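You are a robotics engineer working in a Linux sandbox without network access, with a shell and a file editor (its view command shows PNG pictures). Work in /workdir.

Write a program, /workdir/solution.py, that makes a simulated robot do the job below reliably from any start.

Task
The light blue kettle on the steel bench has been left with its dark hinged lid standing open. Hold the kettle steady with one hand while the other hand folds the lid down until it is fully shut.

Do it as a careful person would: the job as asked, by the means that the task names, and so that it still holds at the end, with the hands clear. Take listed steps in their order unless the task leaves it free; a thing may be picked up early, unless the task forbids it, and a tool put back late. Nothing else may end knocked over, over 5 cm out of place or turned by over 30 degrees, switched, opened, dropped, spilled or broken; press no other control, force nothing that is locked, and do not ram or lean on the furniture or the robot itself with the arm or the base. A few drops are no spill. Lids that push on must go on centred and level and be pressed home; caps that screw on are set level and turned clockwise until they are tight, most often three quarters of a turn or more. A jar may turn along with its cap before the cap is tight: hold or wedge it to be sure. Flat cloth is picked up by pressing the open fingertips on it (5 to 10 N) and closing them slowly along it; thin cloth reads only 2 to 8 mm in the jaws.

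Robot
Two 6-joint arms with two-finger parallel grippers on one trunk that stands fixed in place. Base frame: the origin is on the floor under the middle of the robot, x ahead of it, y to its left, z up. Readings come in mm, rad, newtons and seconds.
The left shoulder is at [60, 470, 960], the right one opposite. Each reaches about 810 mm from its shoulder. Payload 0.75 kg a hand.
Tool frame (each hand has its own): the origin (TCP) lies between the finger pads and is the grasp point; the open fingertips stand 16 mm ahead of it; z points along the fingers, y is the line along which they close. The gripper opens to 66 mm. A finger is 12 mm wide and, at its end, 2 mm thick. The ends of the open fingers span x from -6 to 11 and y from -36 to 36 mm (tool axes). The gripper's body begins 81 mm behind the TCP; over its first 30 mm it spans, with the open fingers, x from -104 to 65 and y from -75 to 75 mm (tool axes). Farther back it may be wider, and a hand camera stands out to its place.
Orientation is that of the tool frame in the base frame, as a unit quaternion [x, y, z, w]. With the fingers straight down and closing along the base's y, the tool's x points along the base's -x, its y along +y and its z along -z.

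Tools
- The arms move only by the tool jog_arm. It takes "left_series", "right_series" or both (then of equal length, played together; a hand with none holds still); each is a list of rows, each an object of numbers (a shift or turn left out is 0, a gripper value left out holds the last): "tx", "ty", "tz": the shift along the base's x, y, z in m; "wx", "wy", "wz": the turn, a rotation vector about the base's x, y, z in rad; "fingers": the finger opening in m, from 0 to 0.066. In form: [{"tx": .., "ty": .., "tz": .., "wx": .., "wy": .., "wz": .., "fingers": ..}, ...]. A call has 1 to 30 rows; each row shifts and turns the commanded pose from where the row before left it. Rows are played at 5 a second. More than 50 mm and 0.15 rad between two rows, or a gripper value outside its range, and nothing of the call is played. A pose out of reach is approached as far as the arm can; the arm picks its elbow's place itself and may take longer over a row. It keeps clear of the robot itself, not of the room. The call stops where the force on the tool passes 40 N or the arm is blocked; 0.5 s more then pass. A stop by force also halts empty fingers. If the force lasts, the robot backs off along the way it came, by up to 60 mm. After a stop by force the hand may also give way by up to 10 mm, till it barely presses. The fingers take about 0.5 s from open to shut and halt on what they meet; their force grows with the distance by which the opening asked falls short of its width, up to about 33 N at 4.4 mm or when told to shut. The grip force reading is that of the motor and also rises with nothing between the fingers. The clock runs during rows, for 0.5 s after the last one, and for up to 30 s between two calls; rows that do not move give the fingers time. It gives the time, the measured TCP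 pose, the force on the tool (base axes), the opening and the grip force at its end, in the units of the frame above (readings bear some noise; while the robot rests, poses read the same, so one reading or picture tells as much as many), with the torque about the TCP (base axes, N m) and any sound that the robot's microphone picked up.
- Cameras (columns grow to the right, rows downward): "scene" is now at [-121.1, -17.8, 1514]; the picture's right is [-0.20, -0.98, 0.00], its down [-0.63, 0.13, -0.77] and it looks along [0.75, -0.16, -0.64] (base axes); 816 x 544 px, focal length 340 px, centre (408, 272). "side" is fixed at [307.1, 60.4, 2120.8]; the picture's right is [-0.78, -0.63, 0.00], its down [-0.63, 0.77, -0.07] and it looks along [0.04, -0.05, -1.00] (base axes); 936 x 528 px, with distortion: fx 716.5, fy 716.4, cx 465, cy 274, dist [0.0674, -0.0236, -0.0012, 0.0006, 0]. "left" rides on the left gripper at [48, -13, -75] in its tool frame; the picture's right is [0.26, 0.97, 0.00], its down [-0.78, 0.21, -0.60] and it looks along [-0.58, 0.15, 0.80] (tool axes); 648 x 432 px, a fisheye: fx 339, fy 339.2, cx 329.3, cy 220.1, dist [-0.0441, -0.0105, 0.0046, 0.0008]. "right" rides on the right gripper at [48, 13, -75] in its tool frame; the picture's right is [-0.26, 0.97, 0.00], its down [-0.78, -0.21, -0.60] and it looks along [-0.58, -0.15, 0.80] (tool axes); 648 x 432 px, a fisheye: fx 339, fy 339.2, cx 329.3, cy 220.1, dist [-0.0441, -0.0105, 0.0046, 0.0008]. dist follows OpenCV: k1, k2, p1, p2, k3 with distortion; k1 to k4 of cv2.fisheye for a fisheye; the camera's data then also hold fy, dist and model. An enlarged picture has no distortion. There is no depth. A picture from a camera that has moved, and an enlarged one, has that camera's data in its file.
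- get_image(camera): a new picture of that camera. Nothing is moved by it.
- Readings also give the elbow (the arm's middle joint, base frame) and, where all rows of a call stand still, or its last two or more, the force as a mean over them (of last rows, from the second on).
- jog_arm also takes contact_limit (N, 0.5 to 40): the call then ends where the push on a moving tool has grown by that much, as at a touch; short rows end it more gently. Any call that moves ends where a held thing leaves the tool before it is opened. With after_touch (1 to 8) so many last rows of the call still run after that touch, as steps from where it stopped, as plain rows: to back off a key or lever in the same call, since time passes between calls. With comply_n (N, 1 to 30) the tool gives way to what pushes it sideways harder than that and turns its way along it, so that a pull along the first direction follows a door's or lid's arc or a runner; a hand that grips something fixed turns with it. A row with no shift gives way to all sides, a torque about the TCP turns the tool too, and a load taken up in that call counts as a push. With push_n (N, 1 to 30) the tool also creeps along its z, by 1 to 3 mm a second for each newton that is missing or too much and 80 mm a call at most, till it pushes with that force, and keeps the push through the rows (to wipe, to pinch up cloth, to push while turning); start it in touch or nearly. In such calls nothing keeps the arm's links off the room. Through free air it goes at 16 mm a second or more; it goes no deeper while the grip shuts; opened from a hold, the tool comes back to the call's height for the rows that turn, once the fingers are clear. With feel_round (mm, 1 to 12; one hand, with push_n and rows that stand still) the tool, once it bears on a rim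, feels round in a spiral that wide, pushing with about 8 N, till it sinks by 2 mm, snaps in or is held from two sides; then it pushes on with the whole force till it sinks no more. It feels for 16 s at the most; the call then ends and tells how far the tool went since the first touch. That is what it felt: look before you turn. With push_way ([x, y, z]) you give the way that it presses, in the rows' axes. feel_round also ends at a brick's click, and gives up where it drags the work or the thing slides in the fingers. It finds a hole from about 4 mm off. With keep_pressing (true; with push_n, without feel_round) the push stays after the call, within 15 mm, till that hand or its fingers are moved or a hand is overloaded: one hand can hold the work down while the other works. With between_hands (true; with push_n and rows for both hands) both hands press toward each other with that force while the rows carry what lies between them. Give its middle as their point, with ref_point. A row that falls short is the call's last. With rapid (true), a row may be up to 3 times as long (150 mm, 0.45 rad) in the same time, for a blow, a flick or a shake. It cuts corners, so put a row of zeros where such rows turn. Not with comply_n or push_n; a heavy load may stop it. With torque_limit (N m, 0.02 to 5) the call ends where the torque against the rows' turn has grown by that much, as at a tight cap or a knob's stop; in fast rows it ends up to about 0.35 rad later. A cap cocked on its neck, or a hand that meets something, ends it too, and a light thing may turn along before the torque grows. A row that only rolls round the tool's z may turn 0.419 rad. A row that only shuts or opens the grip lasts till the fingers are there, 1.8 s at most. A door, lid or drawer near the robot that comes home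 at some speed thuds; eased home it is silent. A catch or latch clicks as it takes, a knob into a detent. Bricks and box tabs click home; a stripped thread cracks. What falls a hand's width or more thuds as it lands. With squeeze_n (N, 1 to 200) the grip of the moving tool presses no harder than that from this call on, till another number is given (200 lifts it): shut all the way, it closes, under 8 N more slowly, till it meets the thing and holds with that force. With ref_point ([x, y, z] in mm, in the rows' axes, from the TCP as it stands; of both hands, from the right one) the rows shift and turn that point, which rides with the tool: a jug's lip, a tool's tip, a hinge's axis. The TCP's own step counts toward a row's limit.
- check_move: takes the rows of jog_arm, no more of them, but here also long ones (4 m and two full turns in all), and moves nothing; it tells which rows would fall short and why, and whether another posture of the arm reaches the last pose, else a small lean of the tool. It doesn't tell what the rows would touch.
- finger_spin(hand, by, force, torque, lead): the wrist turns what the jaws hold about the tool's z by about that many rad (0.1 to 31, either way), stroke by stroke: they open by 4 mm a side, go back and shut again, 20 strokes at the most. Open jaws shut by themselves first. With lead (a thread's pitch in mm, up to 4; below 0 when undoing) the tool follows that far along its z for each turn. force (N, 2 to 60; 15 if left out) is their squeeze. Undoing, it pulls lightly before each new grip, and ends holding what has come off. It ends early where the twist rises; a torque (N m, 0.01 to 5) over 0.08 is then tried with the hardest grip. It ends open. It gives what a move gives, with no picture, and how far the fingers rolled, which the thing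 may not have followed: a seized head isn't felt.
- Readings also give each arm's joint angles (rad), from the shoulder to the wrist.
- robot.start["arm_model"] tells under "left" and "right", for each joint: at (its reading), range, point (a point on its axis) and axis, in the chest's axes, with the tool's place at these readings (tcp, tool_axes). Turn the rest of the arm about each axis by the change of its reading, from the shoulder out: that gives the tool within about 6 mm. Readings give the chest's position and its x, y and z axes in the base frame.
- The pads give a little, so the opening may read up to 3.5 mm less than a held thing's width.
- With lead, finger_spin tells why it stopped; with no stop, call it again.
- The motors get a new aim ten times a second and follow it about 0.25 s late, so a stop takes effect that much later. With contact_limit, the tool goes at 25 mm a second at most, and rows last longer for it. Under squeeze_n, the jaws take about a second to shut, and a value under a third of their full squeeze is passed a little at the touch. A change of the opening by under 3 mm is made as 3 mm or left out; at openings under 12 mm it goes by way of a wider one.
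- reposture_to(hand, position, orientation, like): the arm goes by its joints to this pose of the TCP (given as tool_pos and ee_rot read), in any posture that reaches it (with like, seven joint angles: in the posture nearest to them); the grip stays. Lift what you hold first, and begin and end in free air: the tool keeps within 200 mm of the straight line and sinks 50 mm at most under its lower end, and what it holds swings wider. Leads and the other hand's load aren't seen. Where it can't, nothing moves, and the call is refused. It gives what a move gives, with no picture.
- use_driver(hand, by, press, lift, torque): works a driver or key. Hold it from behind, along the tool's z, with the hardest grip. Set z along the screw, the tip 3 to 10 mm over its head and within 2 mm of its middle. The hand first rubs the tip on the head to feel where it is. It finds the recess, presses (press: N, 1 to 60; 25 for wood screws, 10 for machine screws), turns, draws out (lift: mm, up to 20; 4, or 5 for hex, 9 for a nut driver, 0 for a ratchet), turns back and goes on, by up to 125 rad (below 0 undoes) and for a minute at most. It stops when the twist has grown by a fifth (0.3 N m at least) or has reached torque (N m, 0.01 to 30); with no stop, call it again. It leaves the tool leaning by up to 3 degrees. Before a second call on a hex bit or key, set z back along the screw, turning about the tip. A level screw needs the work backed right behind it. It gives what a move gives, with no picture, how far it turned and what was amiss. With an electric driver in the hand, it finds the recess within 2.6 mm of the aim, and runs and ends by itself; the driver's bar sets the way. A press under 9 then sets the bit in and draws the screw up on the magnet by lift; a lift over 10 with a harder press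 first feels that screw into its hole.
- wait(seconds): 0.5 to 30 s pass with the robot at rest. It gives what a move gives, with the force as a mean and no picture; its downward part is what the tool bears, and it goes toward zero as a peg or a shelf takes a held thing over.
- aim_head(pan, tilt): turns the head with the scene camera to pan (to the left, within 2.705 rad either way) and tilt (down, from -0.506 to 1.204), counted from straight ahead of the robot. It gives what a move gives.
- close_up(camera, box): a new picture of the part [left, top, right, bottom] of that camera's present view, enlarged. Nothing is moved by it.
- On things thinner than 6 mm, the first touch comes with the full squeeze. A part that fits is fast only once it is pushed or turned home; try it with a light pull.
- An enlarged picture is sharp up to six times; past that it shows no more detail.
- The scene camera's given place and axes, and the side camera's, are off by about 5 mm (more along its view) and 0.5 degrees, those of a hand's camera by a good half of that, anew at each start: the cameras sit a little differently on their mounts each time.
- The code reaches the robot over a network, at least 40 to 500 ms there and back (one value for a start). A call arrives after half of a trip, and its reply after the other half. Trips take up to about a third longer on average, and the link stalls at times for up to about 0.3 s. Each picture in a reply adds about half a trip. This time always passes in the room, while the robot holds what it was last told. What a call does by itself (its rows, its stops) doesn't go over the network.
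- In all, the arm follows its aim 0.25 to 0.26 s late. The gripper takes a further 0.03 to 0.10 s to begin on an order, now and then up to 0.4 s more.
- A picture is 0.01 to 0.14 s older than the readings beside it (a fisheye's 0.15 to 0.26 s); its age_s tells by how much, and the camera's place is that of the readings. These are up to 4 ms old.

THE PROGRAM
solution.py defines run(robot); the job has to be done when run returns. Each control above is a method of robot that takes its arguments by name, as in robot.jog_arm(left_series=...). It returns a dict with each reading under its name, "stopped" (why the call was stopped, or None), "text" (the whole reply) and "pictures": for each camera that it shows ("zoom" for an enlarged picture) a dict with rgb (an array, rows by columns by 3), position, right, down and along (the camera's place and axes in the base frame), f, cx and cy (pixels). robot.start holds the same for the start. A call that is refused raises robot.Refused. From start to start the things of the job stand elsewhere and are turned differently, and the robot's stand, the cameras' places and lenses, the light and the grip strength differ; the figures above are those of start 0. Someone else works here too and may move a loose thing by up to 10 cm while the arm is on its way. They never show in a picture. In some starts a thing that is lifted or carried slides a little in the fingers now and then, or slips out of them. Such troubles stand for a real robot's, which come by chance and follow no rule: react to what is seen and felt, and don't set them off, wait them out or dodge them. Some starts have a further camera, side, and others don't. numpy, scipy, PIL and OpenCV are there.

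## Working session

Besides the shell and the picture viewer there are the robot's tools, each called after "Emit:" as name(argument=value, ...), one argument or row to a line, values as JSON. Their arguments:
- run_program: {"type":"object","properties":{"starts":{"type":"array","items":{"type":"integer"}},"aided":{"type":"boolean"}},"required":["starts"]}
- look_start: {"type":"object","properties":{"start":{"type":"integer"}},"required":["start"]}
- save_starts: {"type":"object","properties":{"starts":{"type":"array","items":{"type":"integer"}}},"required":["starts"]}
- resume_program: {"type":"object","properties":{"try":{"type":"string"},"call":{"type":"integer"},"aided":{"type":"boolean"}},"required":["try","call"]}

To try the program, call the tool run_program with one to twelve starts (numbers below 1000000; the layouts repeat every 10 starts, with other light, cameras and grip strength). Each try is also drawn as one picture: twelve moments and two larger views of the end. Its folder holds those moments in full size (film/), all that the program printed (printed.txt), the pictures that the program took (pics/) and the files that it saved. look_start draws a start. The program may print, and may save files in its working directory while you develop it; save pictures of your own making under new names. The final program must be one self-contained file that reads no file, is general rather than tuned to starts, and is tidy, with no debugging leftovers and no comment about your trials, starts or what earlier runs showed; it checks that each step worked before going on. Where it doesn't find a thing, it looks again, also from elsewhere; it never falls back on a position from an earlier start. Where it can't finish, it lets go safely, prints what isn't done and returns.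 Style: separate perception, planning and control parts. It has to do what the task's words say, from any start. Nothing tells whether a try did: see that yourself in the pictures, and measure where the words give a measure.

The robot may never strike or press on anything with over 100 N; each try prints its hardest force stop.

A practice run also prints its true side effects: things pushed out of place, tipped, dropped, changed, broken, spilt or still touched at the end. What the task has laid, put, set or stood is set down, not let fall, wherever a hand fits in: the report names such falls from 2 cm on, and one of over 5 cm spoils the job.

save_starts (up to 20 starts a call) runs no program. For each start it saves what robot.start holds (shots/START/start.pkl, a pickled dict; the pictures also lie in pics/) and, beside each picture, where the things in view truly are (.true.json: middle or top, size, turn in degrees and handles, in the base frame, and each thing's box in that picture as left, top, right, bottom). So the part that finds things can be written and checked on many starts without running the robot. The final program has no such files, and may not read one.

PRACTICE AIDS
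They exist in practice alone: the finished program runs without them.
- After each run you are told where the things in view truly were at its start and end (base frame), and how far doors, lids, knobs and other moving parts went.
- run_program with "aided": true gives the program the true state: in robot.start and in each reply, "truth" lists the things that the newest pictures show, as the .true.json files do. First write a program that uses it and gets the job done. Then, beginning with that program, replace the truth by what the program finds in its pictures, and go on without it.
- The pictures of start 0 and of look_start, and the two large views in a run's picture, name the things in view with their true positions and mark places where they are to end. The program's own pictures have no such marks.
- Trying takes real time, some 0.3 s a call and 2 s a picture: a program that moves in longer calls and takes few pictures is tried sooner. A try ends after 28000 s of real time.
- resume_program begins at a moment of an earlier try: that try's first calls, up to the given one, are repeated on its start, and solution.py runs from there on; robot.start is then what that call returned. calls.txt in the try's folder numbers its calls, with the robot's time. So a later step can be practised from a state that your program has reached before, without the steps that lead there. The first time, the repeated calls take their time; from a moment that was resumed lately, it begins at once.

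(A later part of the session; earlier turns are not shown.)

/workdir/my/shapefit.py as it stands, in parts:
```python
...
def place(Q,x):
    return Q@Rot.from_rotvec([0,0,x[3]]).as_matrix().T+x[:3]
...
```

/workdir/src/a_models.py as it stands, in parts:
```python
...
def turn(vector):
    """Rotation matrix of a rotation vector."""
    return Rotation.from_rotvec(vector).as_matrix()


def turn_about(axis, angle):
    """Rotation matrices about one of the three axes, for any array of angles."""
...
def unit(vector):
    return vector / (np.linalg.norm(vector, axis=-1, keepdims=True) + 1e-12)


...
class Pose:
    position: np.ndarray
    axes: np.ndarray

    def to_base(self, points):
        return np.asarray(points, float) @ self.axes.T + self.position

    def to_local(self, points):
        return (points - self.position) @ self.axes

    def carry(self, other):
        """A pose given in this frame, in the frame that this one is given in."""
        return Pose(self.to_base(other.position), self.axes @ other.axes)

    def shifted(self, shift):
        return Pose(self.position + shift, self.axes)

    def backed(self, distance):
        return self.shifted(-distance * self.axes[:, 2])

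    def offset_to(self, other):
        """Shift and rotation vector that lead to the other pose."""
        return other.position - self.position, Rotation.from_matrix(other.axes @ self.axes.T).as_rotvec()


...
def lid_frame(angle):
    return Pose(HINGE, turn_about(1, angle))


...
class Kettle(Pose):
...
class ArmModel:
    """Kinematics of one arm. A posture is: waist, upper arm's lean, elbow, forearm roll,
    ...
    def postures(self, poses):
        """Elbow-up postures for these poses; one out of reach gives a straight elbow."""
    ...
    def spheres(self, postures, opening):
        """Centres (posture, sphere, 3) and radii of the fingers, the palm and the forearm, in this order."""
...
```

```bash
cd /workdir/src && cat > b_perception.py <<'E'
# ======================================================================================
# Perception
# ======================================================================================

EMPTY, BLUE, DARK, MIXED = range(4)


class View:
    """A picture with its camera, its colour cues and the parts that the robot hides."""

    def __init__(self, picture, robot_spheres=None):
        self.camera = Pose(np.array(picture["position"], float),
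                           np.column_stack([picture["right"], picture["down"], picture["along"]]))
        self.focal = np.array([picture["f"], picture.get("fy", picture["f"])])
        self.centre = np.array([picture["cx"], picture["cy"]])
        self.fisheye = picture["dist"] if picture.get("model") == "fisheye" else None
        self.shape = picture["rgb"].shape[:2]

        red, green, blue = np.moveaxis(cv2.GaussianBlur(picture["rgb"].astype(np.float32), (0, 0), 0.8), -1, 0)
        self.blue = np.clip(((blue - red) / (blue + red + 30) - 0.03) / 0.08, 0, 1)
        level = np.median(green[self.blue == 1]) if (self.blue == 1).any() else green.mean()
        self.chroma = np.clip((blue - red) / (0.3 * level), -0.5, 1)
        self.light = np.log(((red + green) / 2 + 8) / level)
        self.dark = np.clip((-0.45 - self.light) / 0.35, 0, 1) * (1 - self.blue)
        self.clear = self._clear_of(robot_spheres)

    def _bend(self, angle):
        return angle * np.polyval([*self.fisheye[::-1], 1], angle**2)

    def project(self, points):
        local = self.camera.to_local(points)
        if self.fisheye is None:
            scale = 1 / np.maximum(local[..., 2], 1)
        else:
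            radius = np.hypot(local[..., 0], local[..., 1]) + 1e-9
            scale = self._bend(np.minimum(np.arctan2(radius, local[..., 2]), 1.7)) / radius
        return local[..., :2] * scale[..., None] * self.focal + self.centre

    def rays(self, pixels):
        flat = (pixels - self.centre) / self.focal
        depth = np.ones(flat.shape[:-1] + (1,))
        if self.fisheye is not None:
            radius = np.linalg.norm(flat, axis=-1, keepdims=True) + 1e-9
            angles = np.linspace(0, 1.5, 200)
            depth = radius / np.tan(np.interp(radius, self._bend(angles), angles))
        return unit(np.concatenate([flat, depth], axis=-1)) @ self.camera.axes.T

    def _clear_of(self, spheres):
        """1 where the picture shows the room, 0 on the robot and beyond the lens's circle."""
        height, width = self.shape
        rays = self.rays(np.dstack(np.meshgrid(np.arange(2, width, 4), np.arange(2, height, 4))))
        clear = rays @ self.camera.axes[:, 2] > 0.53 * (self.fisheye is not None)
        if spheres is not None:
            offsets = spheres[0] - self.camera.position
            ranges = np.linalg.norm(offsets, axis=1)
            sines = (spheres[1] + 3 + 0.018 * ranges) / ranges
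            outside = sines < 1
            clear &= (rays @ unit(offsets[outside]).T < np.sqrt(1 - sines[outside]**2)).all(axis=-1)
        return cv2.resize(clear.astype(np.float32), (width, height), interpolation=cv2.INTER_NEAREST)

    def sample(self, cue, pixels):
        return map_coordinates(cue, [pixels[..., 1], pixels[..., 0]], order=1, mode="constant")

    def pixels_per_mm(self, point):
        return self.focal[0] / np.linalg.norm(point - self.camera.position)


def lathe(profile, count):
    """Grid of points on the surface of revolution with this profile of (radius, z)."""
    around = np.linspace(-np.pi, np.pi, count + 1)
    radius, z = np.array(profile, float).T[:, :, None]
    return np.stack(np.broadcast_arrays(radius * np.cos(around), radius * np.sin(around), z), axis=-1)


class KettleMesh:
    """The kettle's surface as small quadrilaterals, each with the colour it is seen in."""

    def __init__(self):
        wall = self._wall()
        mouth = np.stack([wall[-1] * [size, size, 1] for size in (1, 0.7, 0.35, 0)])
        foot = lathe([(75.4, 0), (BODY_RADIUS[0], BODY_Z[0])], 48)
        fixed = [(foot, DARK), (wall[:-1], BLUE), (wall[-2:], MIXED), (mouth, MIXED), (self._handle(), DARK)]
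        knob = lathe([(6, 11), (6, 20), (10, 20), (11.8, 23.5), (9.5, 27.4), (0, 27.4)], 12) + [KNOB_X, 0, 0]
        parts = [(self._quads(grid), colour) for grid, colour in fixed + [(self._plate(), DARK), (knob, DARK)]]
        self.quads = np.concatenate([quads for quads, _ in parts])
        self.colours = np.concatenate([np.full(len(quads), colour) for quads, colour in parts])
        self.on_lid = np.arange(len(self.quads)) >= sum(len(quads) for quads, _ in parts[:len(fixed)])

    @staticmethod
    def _quads(grid):
        return np.stack([grid[:-1, :-1], grid[1:, :-1], grid[1:, 1:], grid[:-1, 1:]], axis=2).reshape(-1, 4, 3)

    @staticmethod
    def _wall():
        z = [BODY_Z[0], 24, 50, 70, 90, 110, 130, 150, 165, 175, 185, 194, RIM_Z]
        grid = lathe(np.c_[np.interp(z, BODY_Z, BODY_RADIUS), z], 60)
        from_spout = np.arctan2(grid[..., 1], -grid[..., 0])
        spout = 23 * np.clip((grid[..., 2] - 150) / (RIM_Z - 150), 0, 1)**2 * np.exp(-(from_spout / 0.3)**2)
        grid[..., :2] += spout[..., None] * unit(grid[..., :2])
        return grid

    @staticmethod
    def _handle():
        bend = np.linspace(0, np.pi / 2, 5)
        upper = np.c_[93.1 + 28.7 * np.sin(bend), 152.9 + 28.7 * np.cos(bend)]
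        lower = np.c_[94.9 + 31.2 * np.cos(bend), 74.5 - 31.2 * np.sin(bend)]
        line = np.vstack([np.linspace([62, 178.5], upper[0], 4)[:-1], upper,
                          np.linspace(upper[-1], lower[0], 7)[1:-1], lower, np.linspace(lower[-1], [75, 37.2], 4)[1:]])
        tangent = unit(np.gradient(line, axis=0))
        ring = HANDLE_RADIUS * np.exp(1j * np.linspace(0, 2 * np.pi, 13))
        return np.stack(np.broadcast_arrays(line[:, :1] - tangent[:, 1:] * ring.real, ring.imag,
                                            line[:, 1:] + tangent[:, :1] * ring.real), axis=-1)

    @staticmethod
    def _plate():
        grid = lathe([(0, -3.8), (0.5, -3.8), (0.97, -3.8), (1, -1.1), (0.97, 1.6), (0.5, 8.7), (0, 11)], 40)
        to_flat = (LID_LENGTH - HINGE[0]) / np.maximum(-unit(grid[3, :, :2])[:, :1], 1e-3)
        grid[..., :2] *= np.minimum(LID_RADIUS, to_flat)
        return grid - [HINGE[0], 0, 0]

    def placed(self, kettle):
        quads = self.quads.copy()
        quads[self.on_lid] = lid_frame(kettle.lid).to_base(quads[self.on_lid])
        return kettle.to_base(quads)

    def render(self, view, kettle, shrink=1):
        """Pictures of the nearest quadrilateral's number and colour, and all their middles."""
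        quads = self.placed(kettle)
        middles = quads.mean(axis=1)
        corners = np.round(((view.project(quads) + 0.5) / shrink - 0.5) * 8).clip(-3e4, 3e4).astype(np.int32)
        numbers = np.full([size // shrink for size in view.shape], -1, np.int32)
        for number in np.argsort(-np.linalg.norm(middles - view.camera.position, axis=1)).tolist():
            cv2.fillConvexPoly(numbers, corners[number], number, cv2.LINE_8, 3)
        return numbers, np.where(numbers >= 0, self.colours[numbers], EMPTY), middles


MESH = KettleMesh()


def outline_offsets(view, kettle, reach):
    """Follow the model's outlines and find the picture's edge next to each of their pixels.

    Gives, for each pixel, its quadrilateral, its normal, the edge's offset in pixels along
    that normal and whether there is an edge within `reach`; also the quadrilaterals' middles.
    """
    numbers, colours, middles = MESH.render(view, kettle)
    ranges = np.linalg.norm(middles - view.camera.position, axis=1)
    steps = np.arange(-reach - 3, reach + 3.1, 0.5)
    found = []
    for colour, cue, least_step in ((BLUE, -view.chroma, 0.07), (DARK, np.clip(view.light, -1.5, 0), 0.04)):
        area = (colours == colour).astype(np.uint8)
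        rows, columns = np.nonzero(area - cv2.erode(area, cv2.getStructuringElement(cv2.MORPH_CROSS, (3, 3))))
        slope_y, slope_x = np.gradient(cv2.GaussianBlur(area.astype(np.float32), (0, 0), 1.5))
        pixels, normals = np.c_[columns, rows], -unit(np.c_[slope_x[rows, columns], slope_y[rows, columns]])
        beyond = np.clip(np.round(pixels + 2.5 * normals).astype(int), 0, np.array(view.shape[::-1]) - 1)
        inner, outer = numbers[rows, columns], numbers[beyond[:, 1], beyond[:, 0]]
        quads = np.where((outer >= 0) & (ranges[outer] < ranges[inner] - 3), outer, inner)
        neighbour = colours[beyond[:, 1], beyond[:, 0]]
        lines = pixels[:, None] + steps[:, None] * normals[:, None]
        usable = (neighbour != BLUE if colour == BLUE else neighbour == EMPTY)
        usable &= view.sample(view.clear, lines).min(axis=1) > 0.5
        slopes = 2 * gaussian_filter1d(view.sample(cue, lines[usable]), 2, axis=1, order=1)
        best = (np.minimum(slopes, 0.3) * np.exp(-0.5 * (steps / reach)**2) + 0.1 * slopes)[:, 4:-4].argmax(axis=1) + 4
        for _ in range(3):
            before, peak, after = (slopes[np.arange(len(best)), best + shift] for shift in (-1, 0, 1))
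            offsets = steps[best] + 0.5 * np.clip((after - before) / np.maximum(4 * peak - 2 * before - 2 * after, 1e-6), -1, 1)
            best = np.clip(best + (after > peak) - (before > peak), 1, len(steps) - 2)
        found.append((quads[usable], normals[usable], offsets, peak > least_step))
    return (*(np.concatenate(column) for column in zip(*found)), middles)


def adjusted(kettle, pivot, change):
    """The kettle shifted by change[:3], turned about the pivot by change[3:6], its lid by change[6]."""
    rotation = turn(change[3:6])
    return Kettle(pivot + rotation @ (kettle.position - pivot) + change[:3], rotation @ kettle.axes,
                  kettle.lid + change[6])


def fit_outline(view, expected, pivot, spreads, change, reaches):
    """Fit the model's outlines to the picture's edges, near the expected kettle.

    `spreads` are the likely sizes of the seven changes that `adjusted` takes; the edges are
    sought within each of the `reaches` (mm) in turn.
    """
    prior = np.diag(1 / np.square(spreads))
    scale = view.pixels_per_mm(expected.to_base([30, 0, 130]))
    for reach in reaches:
        kettle = adjusted(expected, pivot, change)
        quads, normals, offsets, seen, middles = outline_offsets(view, kettle, max(2.5, reach * scale))
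        quads, normals, offsets, points = quads[seen], normals[seen], offsets[seen], middles[quads[seen]]
        swing = np.cross(kettle.axes[:, 1], points - kettle.to_base(HINGE)) * MESH.on_lid[quads, None]
        motions = [*np.eye(3), *(np.cross(axis, points - pivot - change[:3]) for axis in np.eye(3)), swing]
        pixels = view.project(points)
        slopes = np.column_stack([((view.project(points + 1e-3 * motion) - pixels) * normals).sum(axis=1) / 1e-3
                                  for motion in motions])
        step = np.zeros(7)
        for _ in range(4):
            weights = 0.04 / scale**3 / (1 + ((offsets - slopes @ step) / max(1, 0.3 * reach * scale))**2)
            step = np.linalg.solve(slopes.T @ (slopes * weights[:, None]) + prior,
                                   slopes.T @ (weights * offsets) - prior @ change)
        change = change + step
    return adjusted(expected, pivot, change)


def match_colours(view, kettle, reach):
    """Slide the model over the picture by up to `reach` pixels; the best agreement and its shift."""
    shrink = 4
    _, colours, _ = MESH.render(view, kettle, shrink)
    margin, total = int(reach / shrink) + 1, 0
    for colour, reward in ((BLUE, 2 * view.blue - 1), (DARK, 1.5 * view.dark - 1), (MIXED, -0.7 * view.blue)):
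        small = cv2.resize(reward * view.clear, colours.shape[::-1], interpolation=cv2.INTER_AREA)
        total += cv2.matchTemplate(np.pad(small, margin), (colours == colour).astype(np.float32), cv2.TM_CCORR)
    row, column = np.unravel_index(total.argmax(), total.shape)
    return total.max(), shrink * (np.array([column, row]) - margin)


def agreement(view, kettle):
    """From 0 to 1: how well the picture bears out this kettle, in its colours and its outlines."""
    _, colours, _ = MESH.render(view, kettle)
    scale = view.pixels_per_mm(kettle.to_base([30, 0, 130]))
    blue, dark = ((colours == colour) * view.clear for colour in (BLUE, DARK))
    _, _, offsets, seen, _ = outline_offsets(view, kettle, max(3, 3 * scale))
    if blue.sum() < 1500 * scale**2 or len(seen) < 150 * scale:
        return 0.0
    on_edge = np.mean(seen & (np.abs(offsets) < max(1.5, 1.6 * scale)))
    return (blue * view.blue).sum() / blue.sum() * (1 - (dark * view.blue).sum() / (dark.sum() + 1)) * on_edge


def bench_grid(x_range, y_range, step):
    x, y = np.meshgrid(np.arange(*x_range, step), np.arange(*y_range, step))
    return np.dstack([x, y, np.full(x.shape, BENCH_Z)])


def blue_body_places(view, count=3):
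    """The places on the bench where a body of the kettle's size and colour is likeliest."""
    grid = bench_grid((230, 760), (-520, 520), 8.0)
    toward = view.camera.position - grid
    facing = turn_about(2, np.arctan2(toward[..., 1], toward[..., 0]))

    def blueness(marks):
        radius, around, z = np.array(list(marks), float).T
        points = np.c_[radius * np.cos(around), radius * np.sin(around), z]
        pixels = view.project(points @ facing.swapaxes(-1, -2) + grid[:, :, None])
        return view.sample(view.blue * view.clear, pixels).mean(axis=-1)

    heights = np.linspace(28, 182, 7)
    inside = [(np.interp(z, BODY_Z, BODY_RADIUS), around, z) for z in heights for around in np.linspace(-1.1, 1.1, 7)]
    outside = [(np.interp(z, BODY_Z, BODY_RADIUS) + 10, around, z) for z in heights for around in (-1.5, 1.5)]
    outside += [(radius, around, z) for radius, z in ((78, 5), (48, RIM_Z)) for around in np.linspace(-1, 1, 7)]
    score = blueness(inside) - blueness(outside)
    peaks = (score == maximum_filter(score, 15)) & (score > 0.25)
    return grid[peaks][np.argsort(-score[peaks])[:count]]


def fit_standing(view, kettle, reaches=(8, 5, 3, 2)):
    """Refine a kettle that stands upright on the bench."""
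    spreads = [40, 40, 3, 0.004, 0.004, 0.3, 0.05]
    upright = Kettle(np.r_[kettle.position[:2], BENCH_Z], turn_about(2, kettle.yaw), kettle.lid)
    return fit_outline(view, upright, upright.position, spreads, np.zeros(7), reaches)


def find_kettle(view, place):
    """The kettle near this place, whichever way it and its lid are turned, and its agreement."""
    middle = place + 110 * UP
    guesses = []
    for lid, yaw in product((LID_OPEN, 0.0), rad(np.arange(0, 360, 12))):
        guess = Kettle(place, turn_about(2, yaw), lid)
        score, shift = match_colours(view, guess, 25 * view.pixels_per_mm(middle))
        ray = view.rays(view.project(middle) + shift)
        seen_at = view.camera.position + ray * (middle[2] - view.camera.position[2]) / ray[2]
        guesses.append((score, replace(guess, position=place + seen_at - middle)))
    scores = np.array([score for score, _ in guesses]).reshape(2, -1)
    peaks = np.flatnonzero(scores == maximum_filter(scores, (1, 3), mode="wrap"))
    fits = [fit_standing(view, guesses[peak][1]) for peak in sorted(peaks, key=lambda peak: -scores.flat[peak])[:5]]
    return max(((fit, agreement(view, fit)) for fit in fits), key=lambda rated: rated[1])


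def fit_from_hand(view, expected, tcp, rough):
    """The kettle as it lies in this hand's own readings, and its agreement.

    The readings are off by a shift and a turn of the hand, which is the same as the kettle
    being shifted and turned about the hand. A `rough` expectation is first slid into place.
    """
    change, reaches = np.zeros(7), (6, 4, 3, 2, 1.5)
    spreads = [10, 10, 10, 0.06, 0.06, 0.06, 0.02]
    if rough:
        _, shift = match_colours(view, expected, 70)
        _, colours, _ = MESH.render(view, expected)
        middle = np.argwhere(colours != EMPTY).mean(axis=0)[::-1] if colours.any() else view.centre
        change[3:6] = np.cross(view.rays(middle), view.rays(middle + shift))
        change[:3] = np.cross(change[3:6], tcp - view.camera.position)
        reaches = (14, 11, 8) + reaches
    kettle = fit_outline(view, expected, tcp, spreads, change, reaches)
    return kettle, agreement(view, kettle)


E
cd /workdir; cat > my/lib.py <<'E'
import sys,pickle,time,json,glob
exec(''.join(open(f).read() for f in sorted(glob.glob('/workdir/src/[abc]_*.py'))))
def true_kettle(things):
    T={x['name']:x for x in things}; k=T['kettle']; y=rad(k['yaw'])
    return Kettle(np.array([k['centre'][0]-30*np.cos(y),k['centre'][1]-30*np.sin(y),900]),turn_about(2,y),rad(T.get('kettle lid',{'now':82})['now']))
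def soft_zoom(pic,c,half=190):
    v=View(pic); u=v.project(c); h=half*v.pixels_per_mm(c); k=272/h
    M=np.array([[k,0,408-k*u[0]],[0,k,272-k*u[1]]]); z=dict(pic); z['rgb']=cv2.warpAffine(pic['rgb'],M,(816,544),flags=cv2.INTER_CUBIC)
    z['f']=pic['f']*k; z['cx']=408+k*(pic['cx']-u[0]); z['cy']=272+k*(pic['cy']-u[1]); return z
def overlay(pic,view,k):
    _,L,_=MESH.render(view,k); im=pic['rgb'].copy(); im[(L!=np.roll(L,1,0))|(L!=np.roll(L,1,1))]=(255,0,0)
    c=view.clear; im[(c!=np.roll(c,1,0))|(c!=np.roll(c,1,1))]=(255,255,0); return im
def hand_pose(r,s): return Pose(np.array(r[s+'_tool_pos']),Rotation.from_quat(r[s+'_ee_rot']).as_matrix())
def robot_spheres(r,arms):
    S=[a.spheres(a.postures([hand_pose(r,s)]),r[s+'_grip_width']) for s,a in arms.items()]
    return np.vstack([s[0][0] for s in S]),np.concatenate([s[1] for s in S])
ARMS={s:ArmModel(s,pickle.load(open('/workdir/shots/0/start.pkl','rb'))) for s in('left','right')}
def wrap(a): return (a+np.pi)%(2*np.pi)-np.pi
E
cat > my/t_scene.py <<'E'
exec(open('/workdir/my/lib.py').read())
for s in range(20):
    d=pickle.load(open(f'shots/{s}/start.pkl','rb')); T=true_kettle(json.load(open(f'shots/{s}/pics/000_scene.true.json'))['things']); t=time.time()
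    pic=d['pictures']['scene']; v=View(pic,robot_spheres(d,ARMS)); pl=blue_body_places(v); res=[]
    for p in pl:
        z=View(soft_zoom(pic,p+[0,0,150])); res.append(find_kettle(z,p))
    k,a=res[0]
    print(s,(pl[0]-T.position)[:2].round(),'|',(k.position-T.position).round(),f'yaw {np.degrees(wrap(k.yaw-T.yaw)):.1f} lid {np.degrees(k.lid):.0f}',[round(r[1],2) for r in res],f'{time.time()-t:.1f}s')
E
export OMP_NUM_THREADS=1 OPENBLAS_NUM_THREADS=1; python3 my/t_scene.py
cat > my/t_hand.py <<'E'
exec(open('/workdir/my/lib.py').read())
o=pickle.load(open('runs/004_start2/exp.pkl','rb')); tiles=[]
for i,s in((0,'right'),(1,'right'),(2,'right'),(4,'left'),(5,'left'),(8,'left')):
    tag,r,t,z,h=o[i]; T=true_kettle(t.values()); v=View(h,robot_spheres(r,ARMS)); tcp=hand_pose(r,s).position
    k,a=fit_from_hand(v,T,tcp,True); print(tag,a,(k.to_base(T.to_local(tcp))-tcp).round(1),np.degrees(T.offset_to(k)[1]).round(1),np.degrees(k.lid))
    tiles.append(overlay(h,v,k))
cv2.imwrite('my/z.png',np.vstack([np.hstack(tiles[:3]),np.hstack(tiles[3:])])[...,::-1])
E
python3 my/t_hand.py
```

```text
0 [ 7. 12.] | [ 3. 10.  2.] yaw 0.2 lid -3 [np.float64(0.73), np.float64(0.06)] 2.3s
1 [ 8. -1.] | [ 4. -5.  7.] yaw -0.3 lid 83 [np.float64(0.57), np.float64(0.06)] 2.3s
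2 [-10.  -1.] | [-14.  -1.  -1.] yaw -0.2 lid 83 [np.float64(0.62), np.float64(0.06), np.float64(0.04)] 3.3s
3 [-2. 10.] | [ 1. 11.  2.] yaw 0.4 lid 83 [np.float64(0.66), np.float64(0.03)] 2.3s
4 [ 4. -1.] | [ 3. -3.  4.] yaw 0.3 lid 82 [np.float64(0.54), np.float64(0.04)] 2.2s
5 [-7. 10.] | [-7.  8. -3.] yaw 0.2 lid 84 [np.float64(0.75), np.float64(0.04)] 2.1s
6 [11.  8.] | [16.  3. -1.] yaw 0.2 lid 85 [np.float64(0.75), np.float64(0.02)] 2.1s
7 [-11.  -1.] | [-2.  1. -6.] yaw -0.2 lid -2 [np.float64(0.64), np.float64(0.05)] 2.2s
8 [-3.  5.] | [-7.  6.  4.] yaw 0.7 lid 80 [np.float64(0.72), np.float64(0.04)] 2.4s
9 [10.  4.] | [12.  5. -2.] yaw -0.1 lid 82 [np.float64(0.77), np.float64(0.05)] 2.3s
10 [ 7. -4.] | [ 4. -5.  4.] yaw -0.9 lid -3 [np.float64(0.78), np.float64(0.08)] 2.3s
11 [-8.  7.] | [-7.  8.  2.] yaw -0.4 lid 83 [np.float64(0.61), np.float64(0.05)] 2.3s
12 [14. -1.] | [ 8. -0. -0.] yaw -0.0 lid 82 [np.float64(0.65), np.float64(0.04), np.float64(0.05)] 3.4s
13 [6. 2.] | [-0.  2.  1.] yaw -0.2 lid 84 [np.float64(0.62), np.float64(0.04)] 2.5s
14 [-4.  7.] | [-4.  3. -2.] yaw -0.2 lid 82 [np.float64(0.54), np.float64(0.04)] 2.3s
15 [ 1. 18.] | [ 0. 13.  2.] yaw 0.8 lid 83 [np.float64(0.73), np.float64(0.04)] 2.1s
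16 [-5. -0.] | [-8. -0. -3.] yaw 0.8 lid 82 [np.float64(0.76), np.float64(0.05)] 2.3s
17 [ 5. -1.] | [11. -5.  0.] yaw 0.0 lid 84 [np.float64(0.76), np.float64(0.06)] 2.5s
18 [-11.  -3.] | [-10.   0.  -2.] yaw 0.4 lid 82 [np.float64(0.65), np.float64(0.04)] 2.2s
19 [ 2. -4.] | [-3. -3.  1.] yaw -0.5 lid 83 [np.float64(0.75), np.float64(0.03)] 2.2s
pre 0.7067584373877437 [ 2.5  4.7 -1.8] [-1.3  0.8  1.7] 81.96600221199496
pre2 0.4271014743734879 [  4.1   6.5 -14. ] [-1.   0.9  0.1] 81.9216570528157
at 0.7537700586473812 [ 1.4  4.7 -6.6] [-0.7  0.1  1.4] 82.08310085786745
look 0.6986008303506034 [ 3.5 -3.3 -8.5] [ 4.9 -1.6 -1.6] 82.1534602201811
start 0.0 [1.  0.4 0.5] [-0.  -0.2  0.1] 81.8
off 0.47298769131302837 [-1.8 -6.6 -8.9] [ 4.3 -1.2 -2.2] 0.06489834666421855
```

View /workdir/my/z.png

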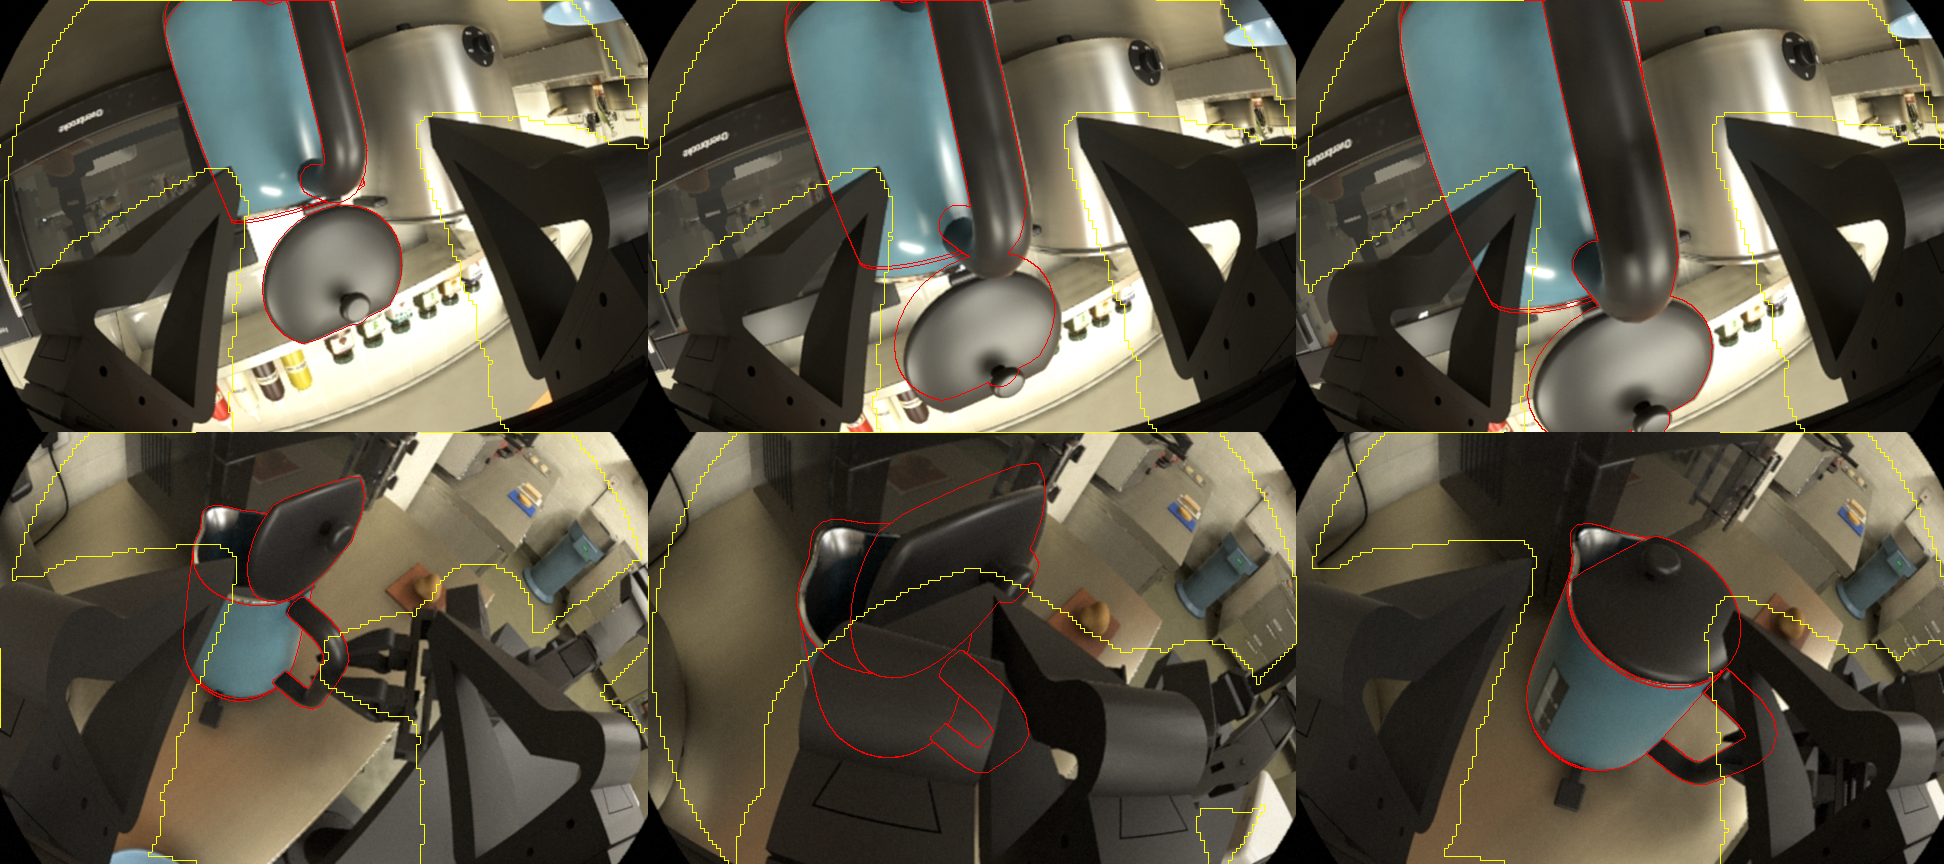

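```bash
cd /workdir; export OMP_NUM_THREADS=1 OPENBLAS_NUM_THREADS=1; cat > my/t_room.py <<'E'
exec(open('/workdir/my/lib.py').read())
tiles=[]
for s in (1,5,6,17):
    d=pickle.load(open(f'shots/{s}/start.pkl','rb')); th=json.load(open(f'shots/{s}/pics/000_scene.true.json'))['things']; T={x['name']:x for x in th}
    off=np.array(T['small vegetable board']['centre'])-[380,-350,904]
    pic=d['pictures']['scene']; v=View(pic); im=cv2.resize(pic['rgb'],None,fx=2,fy=2,interpolation=cv2.INTER_CUBIC)
    def poly(P,c=(255,0,0)): cv2.polylines(im,[np.round(v.project(np.array(P,float)+off)*2+.5).astype(np.int32)],True,c,1)
    x0,x1,y0,y1,z0,z1=604,930,-508,-48,910,1172
    for x in(x0,x1): poly([[x,y0,z0],[x,y1,z0],[x,y1,z1],[x,y0,z1]])
    poly([[x0,y0,z1],[x0,y1,z1],[x1,y1,z1],[x1,y0,z1]])
    a=np.linspace(0,2*np.pi,40)
    for r,z in((162,910),(165,1200),(22,1250)): poly(np.c_[713+r*np.cos(a),340+r*np.sin(a),z+0*a],(0,255,0))
    poly(np.c_[545+0*a,340+30*np.cos(a),952+30*np.sin(a)],(0,255,0))
    for y in(155,525): poly([[673,y,1162],[753,y,1162]],(0,255,255))
    c=(v.project(np.array([700,0,1060.])+off)*2).astype(int); im=cv2.copyMakeBorder(im,500,500,500,500,0); tiles.append(im[c[1]+500-190:c[1]+500+230,c[0]+500-480:c[0]+500+480])
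cv2.imwrite('my/z.png',np.vstack([np.hstack(tiles[:2]),np.hstack(tiles[2:])])[...,::-1])
E
python3 my/t_room.py
```

```text
(no output)
```

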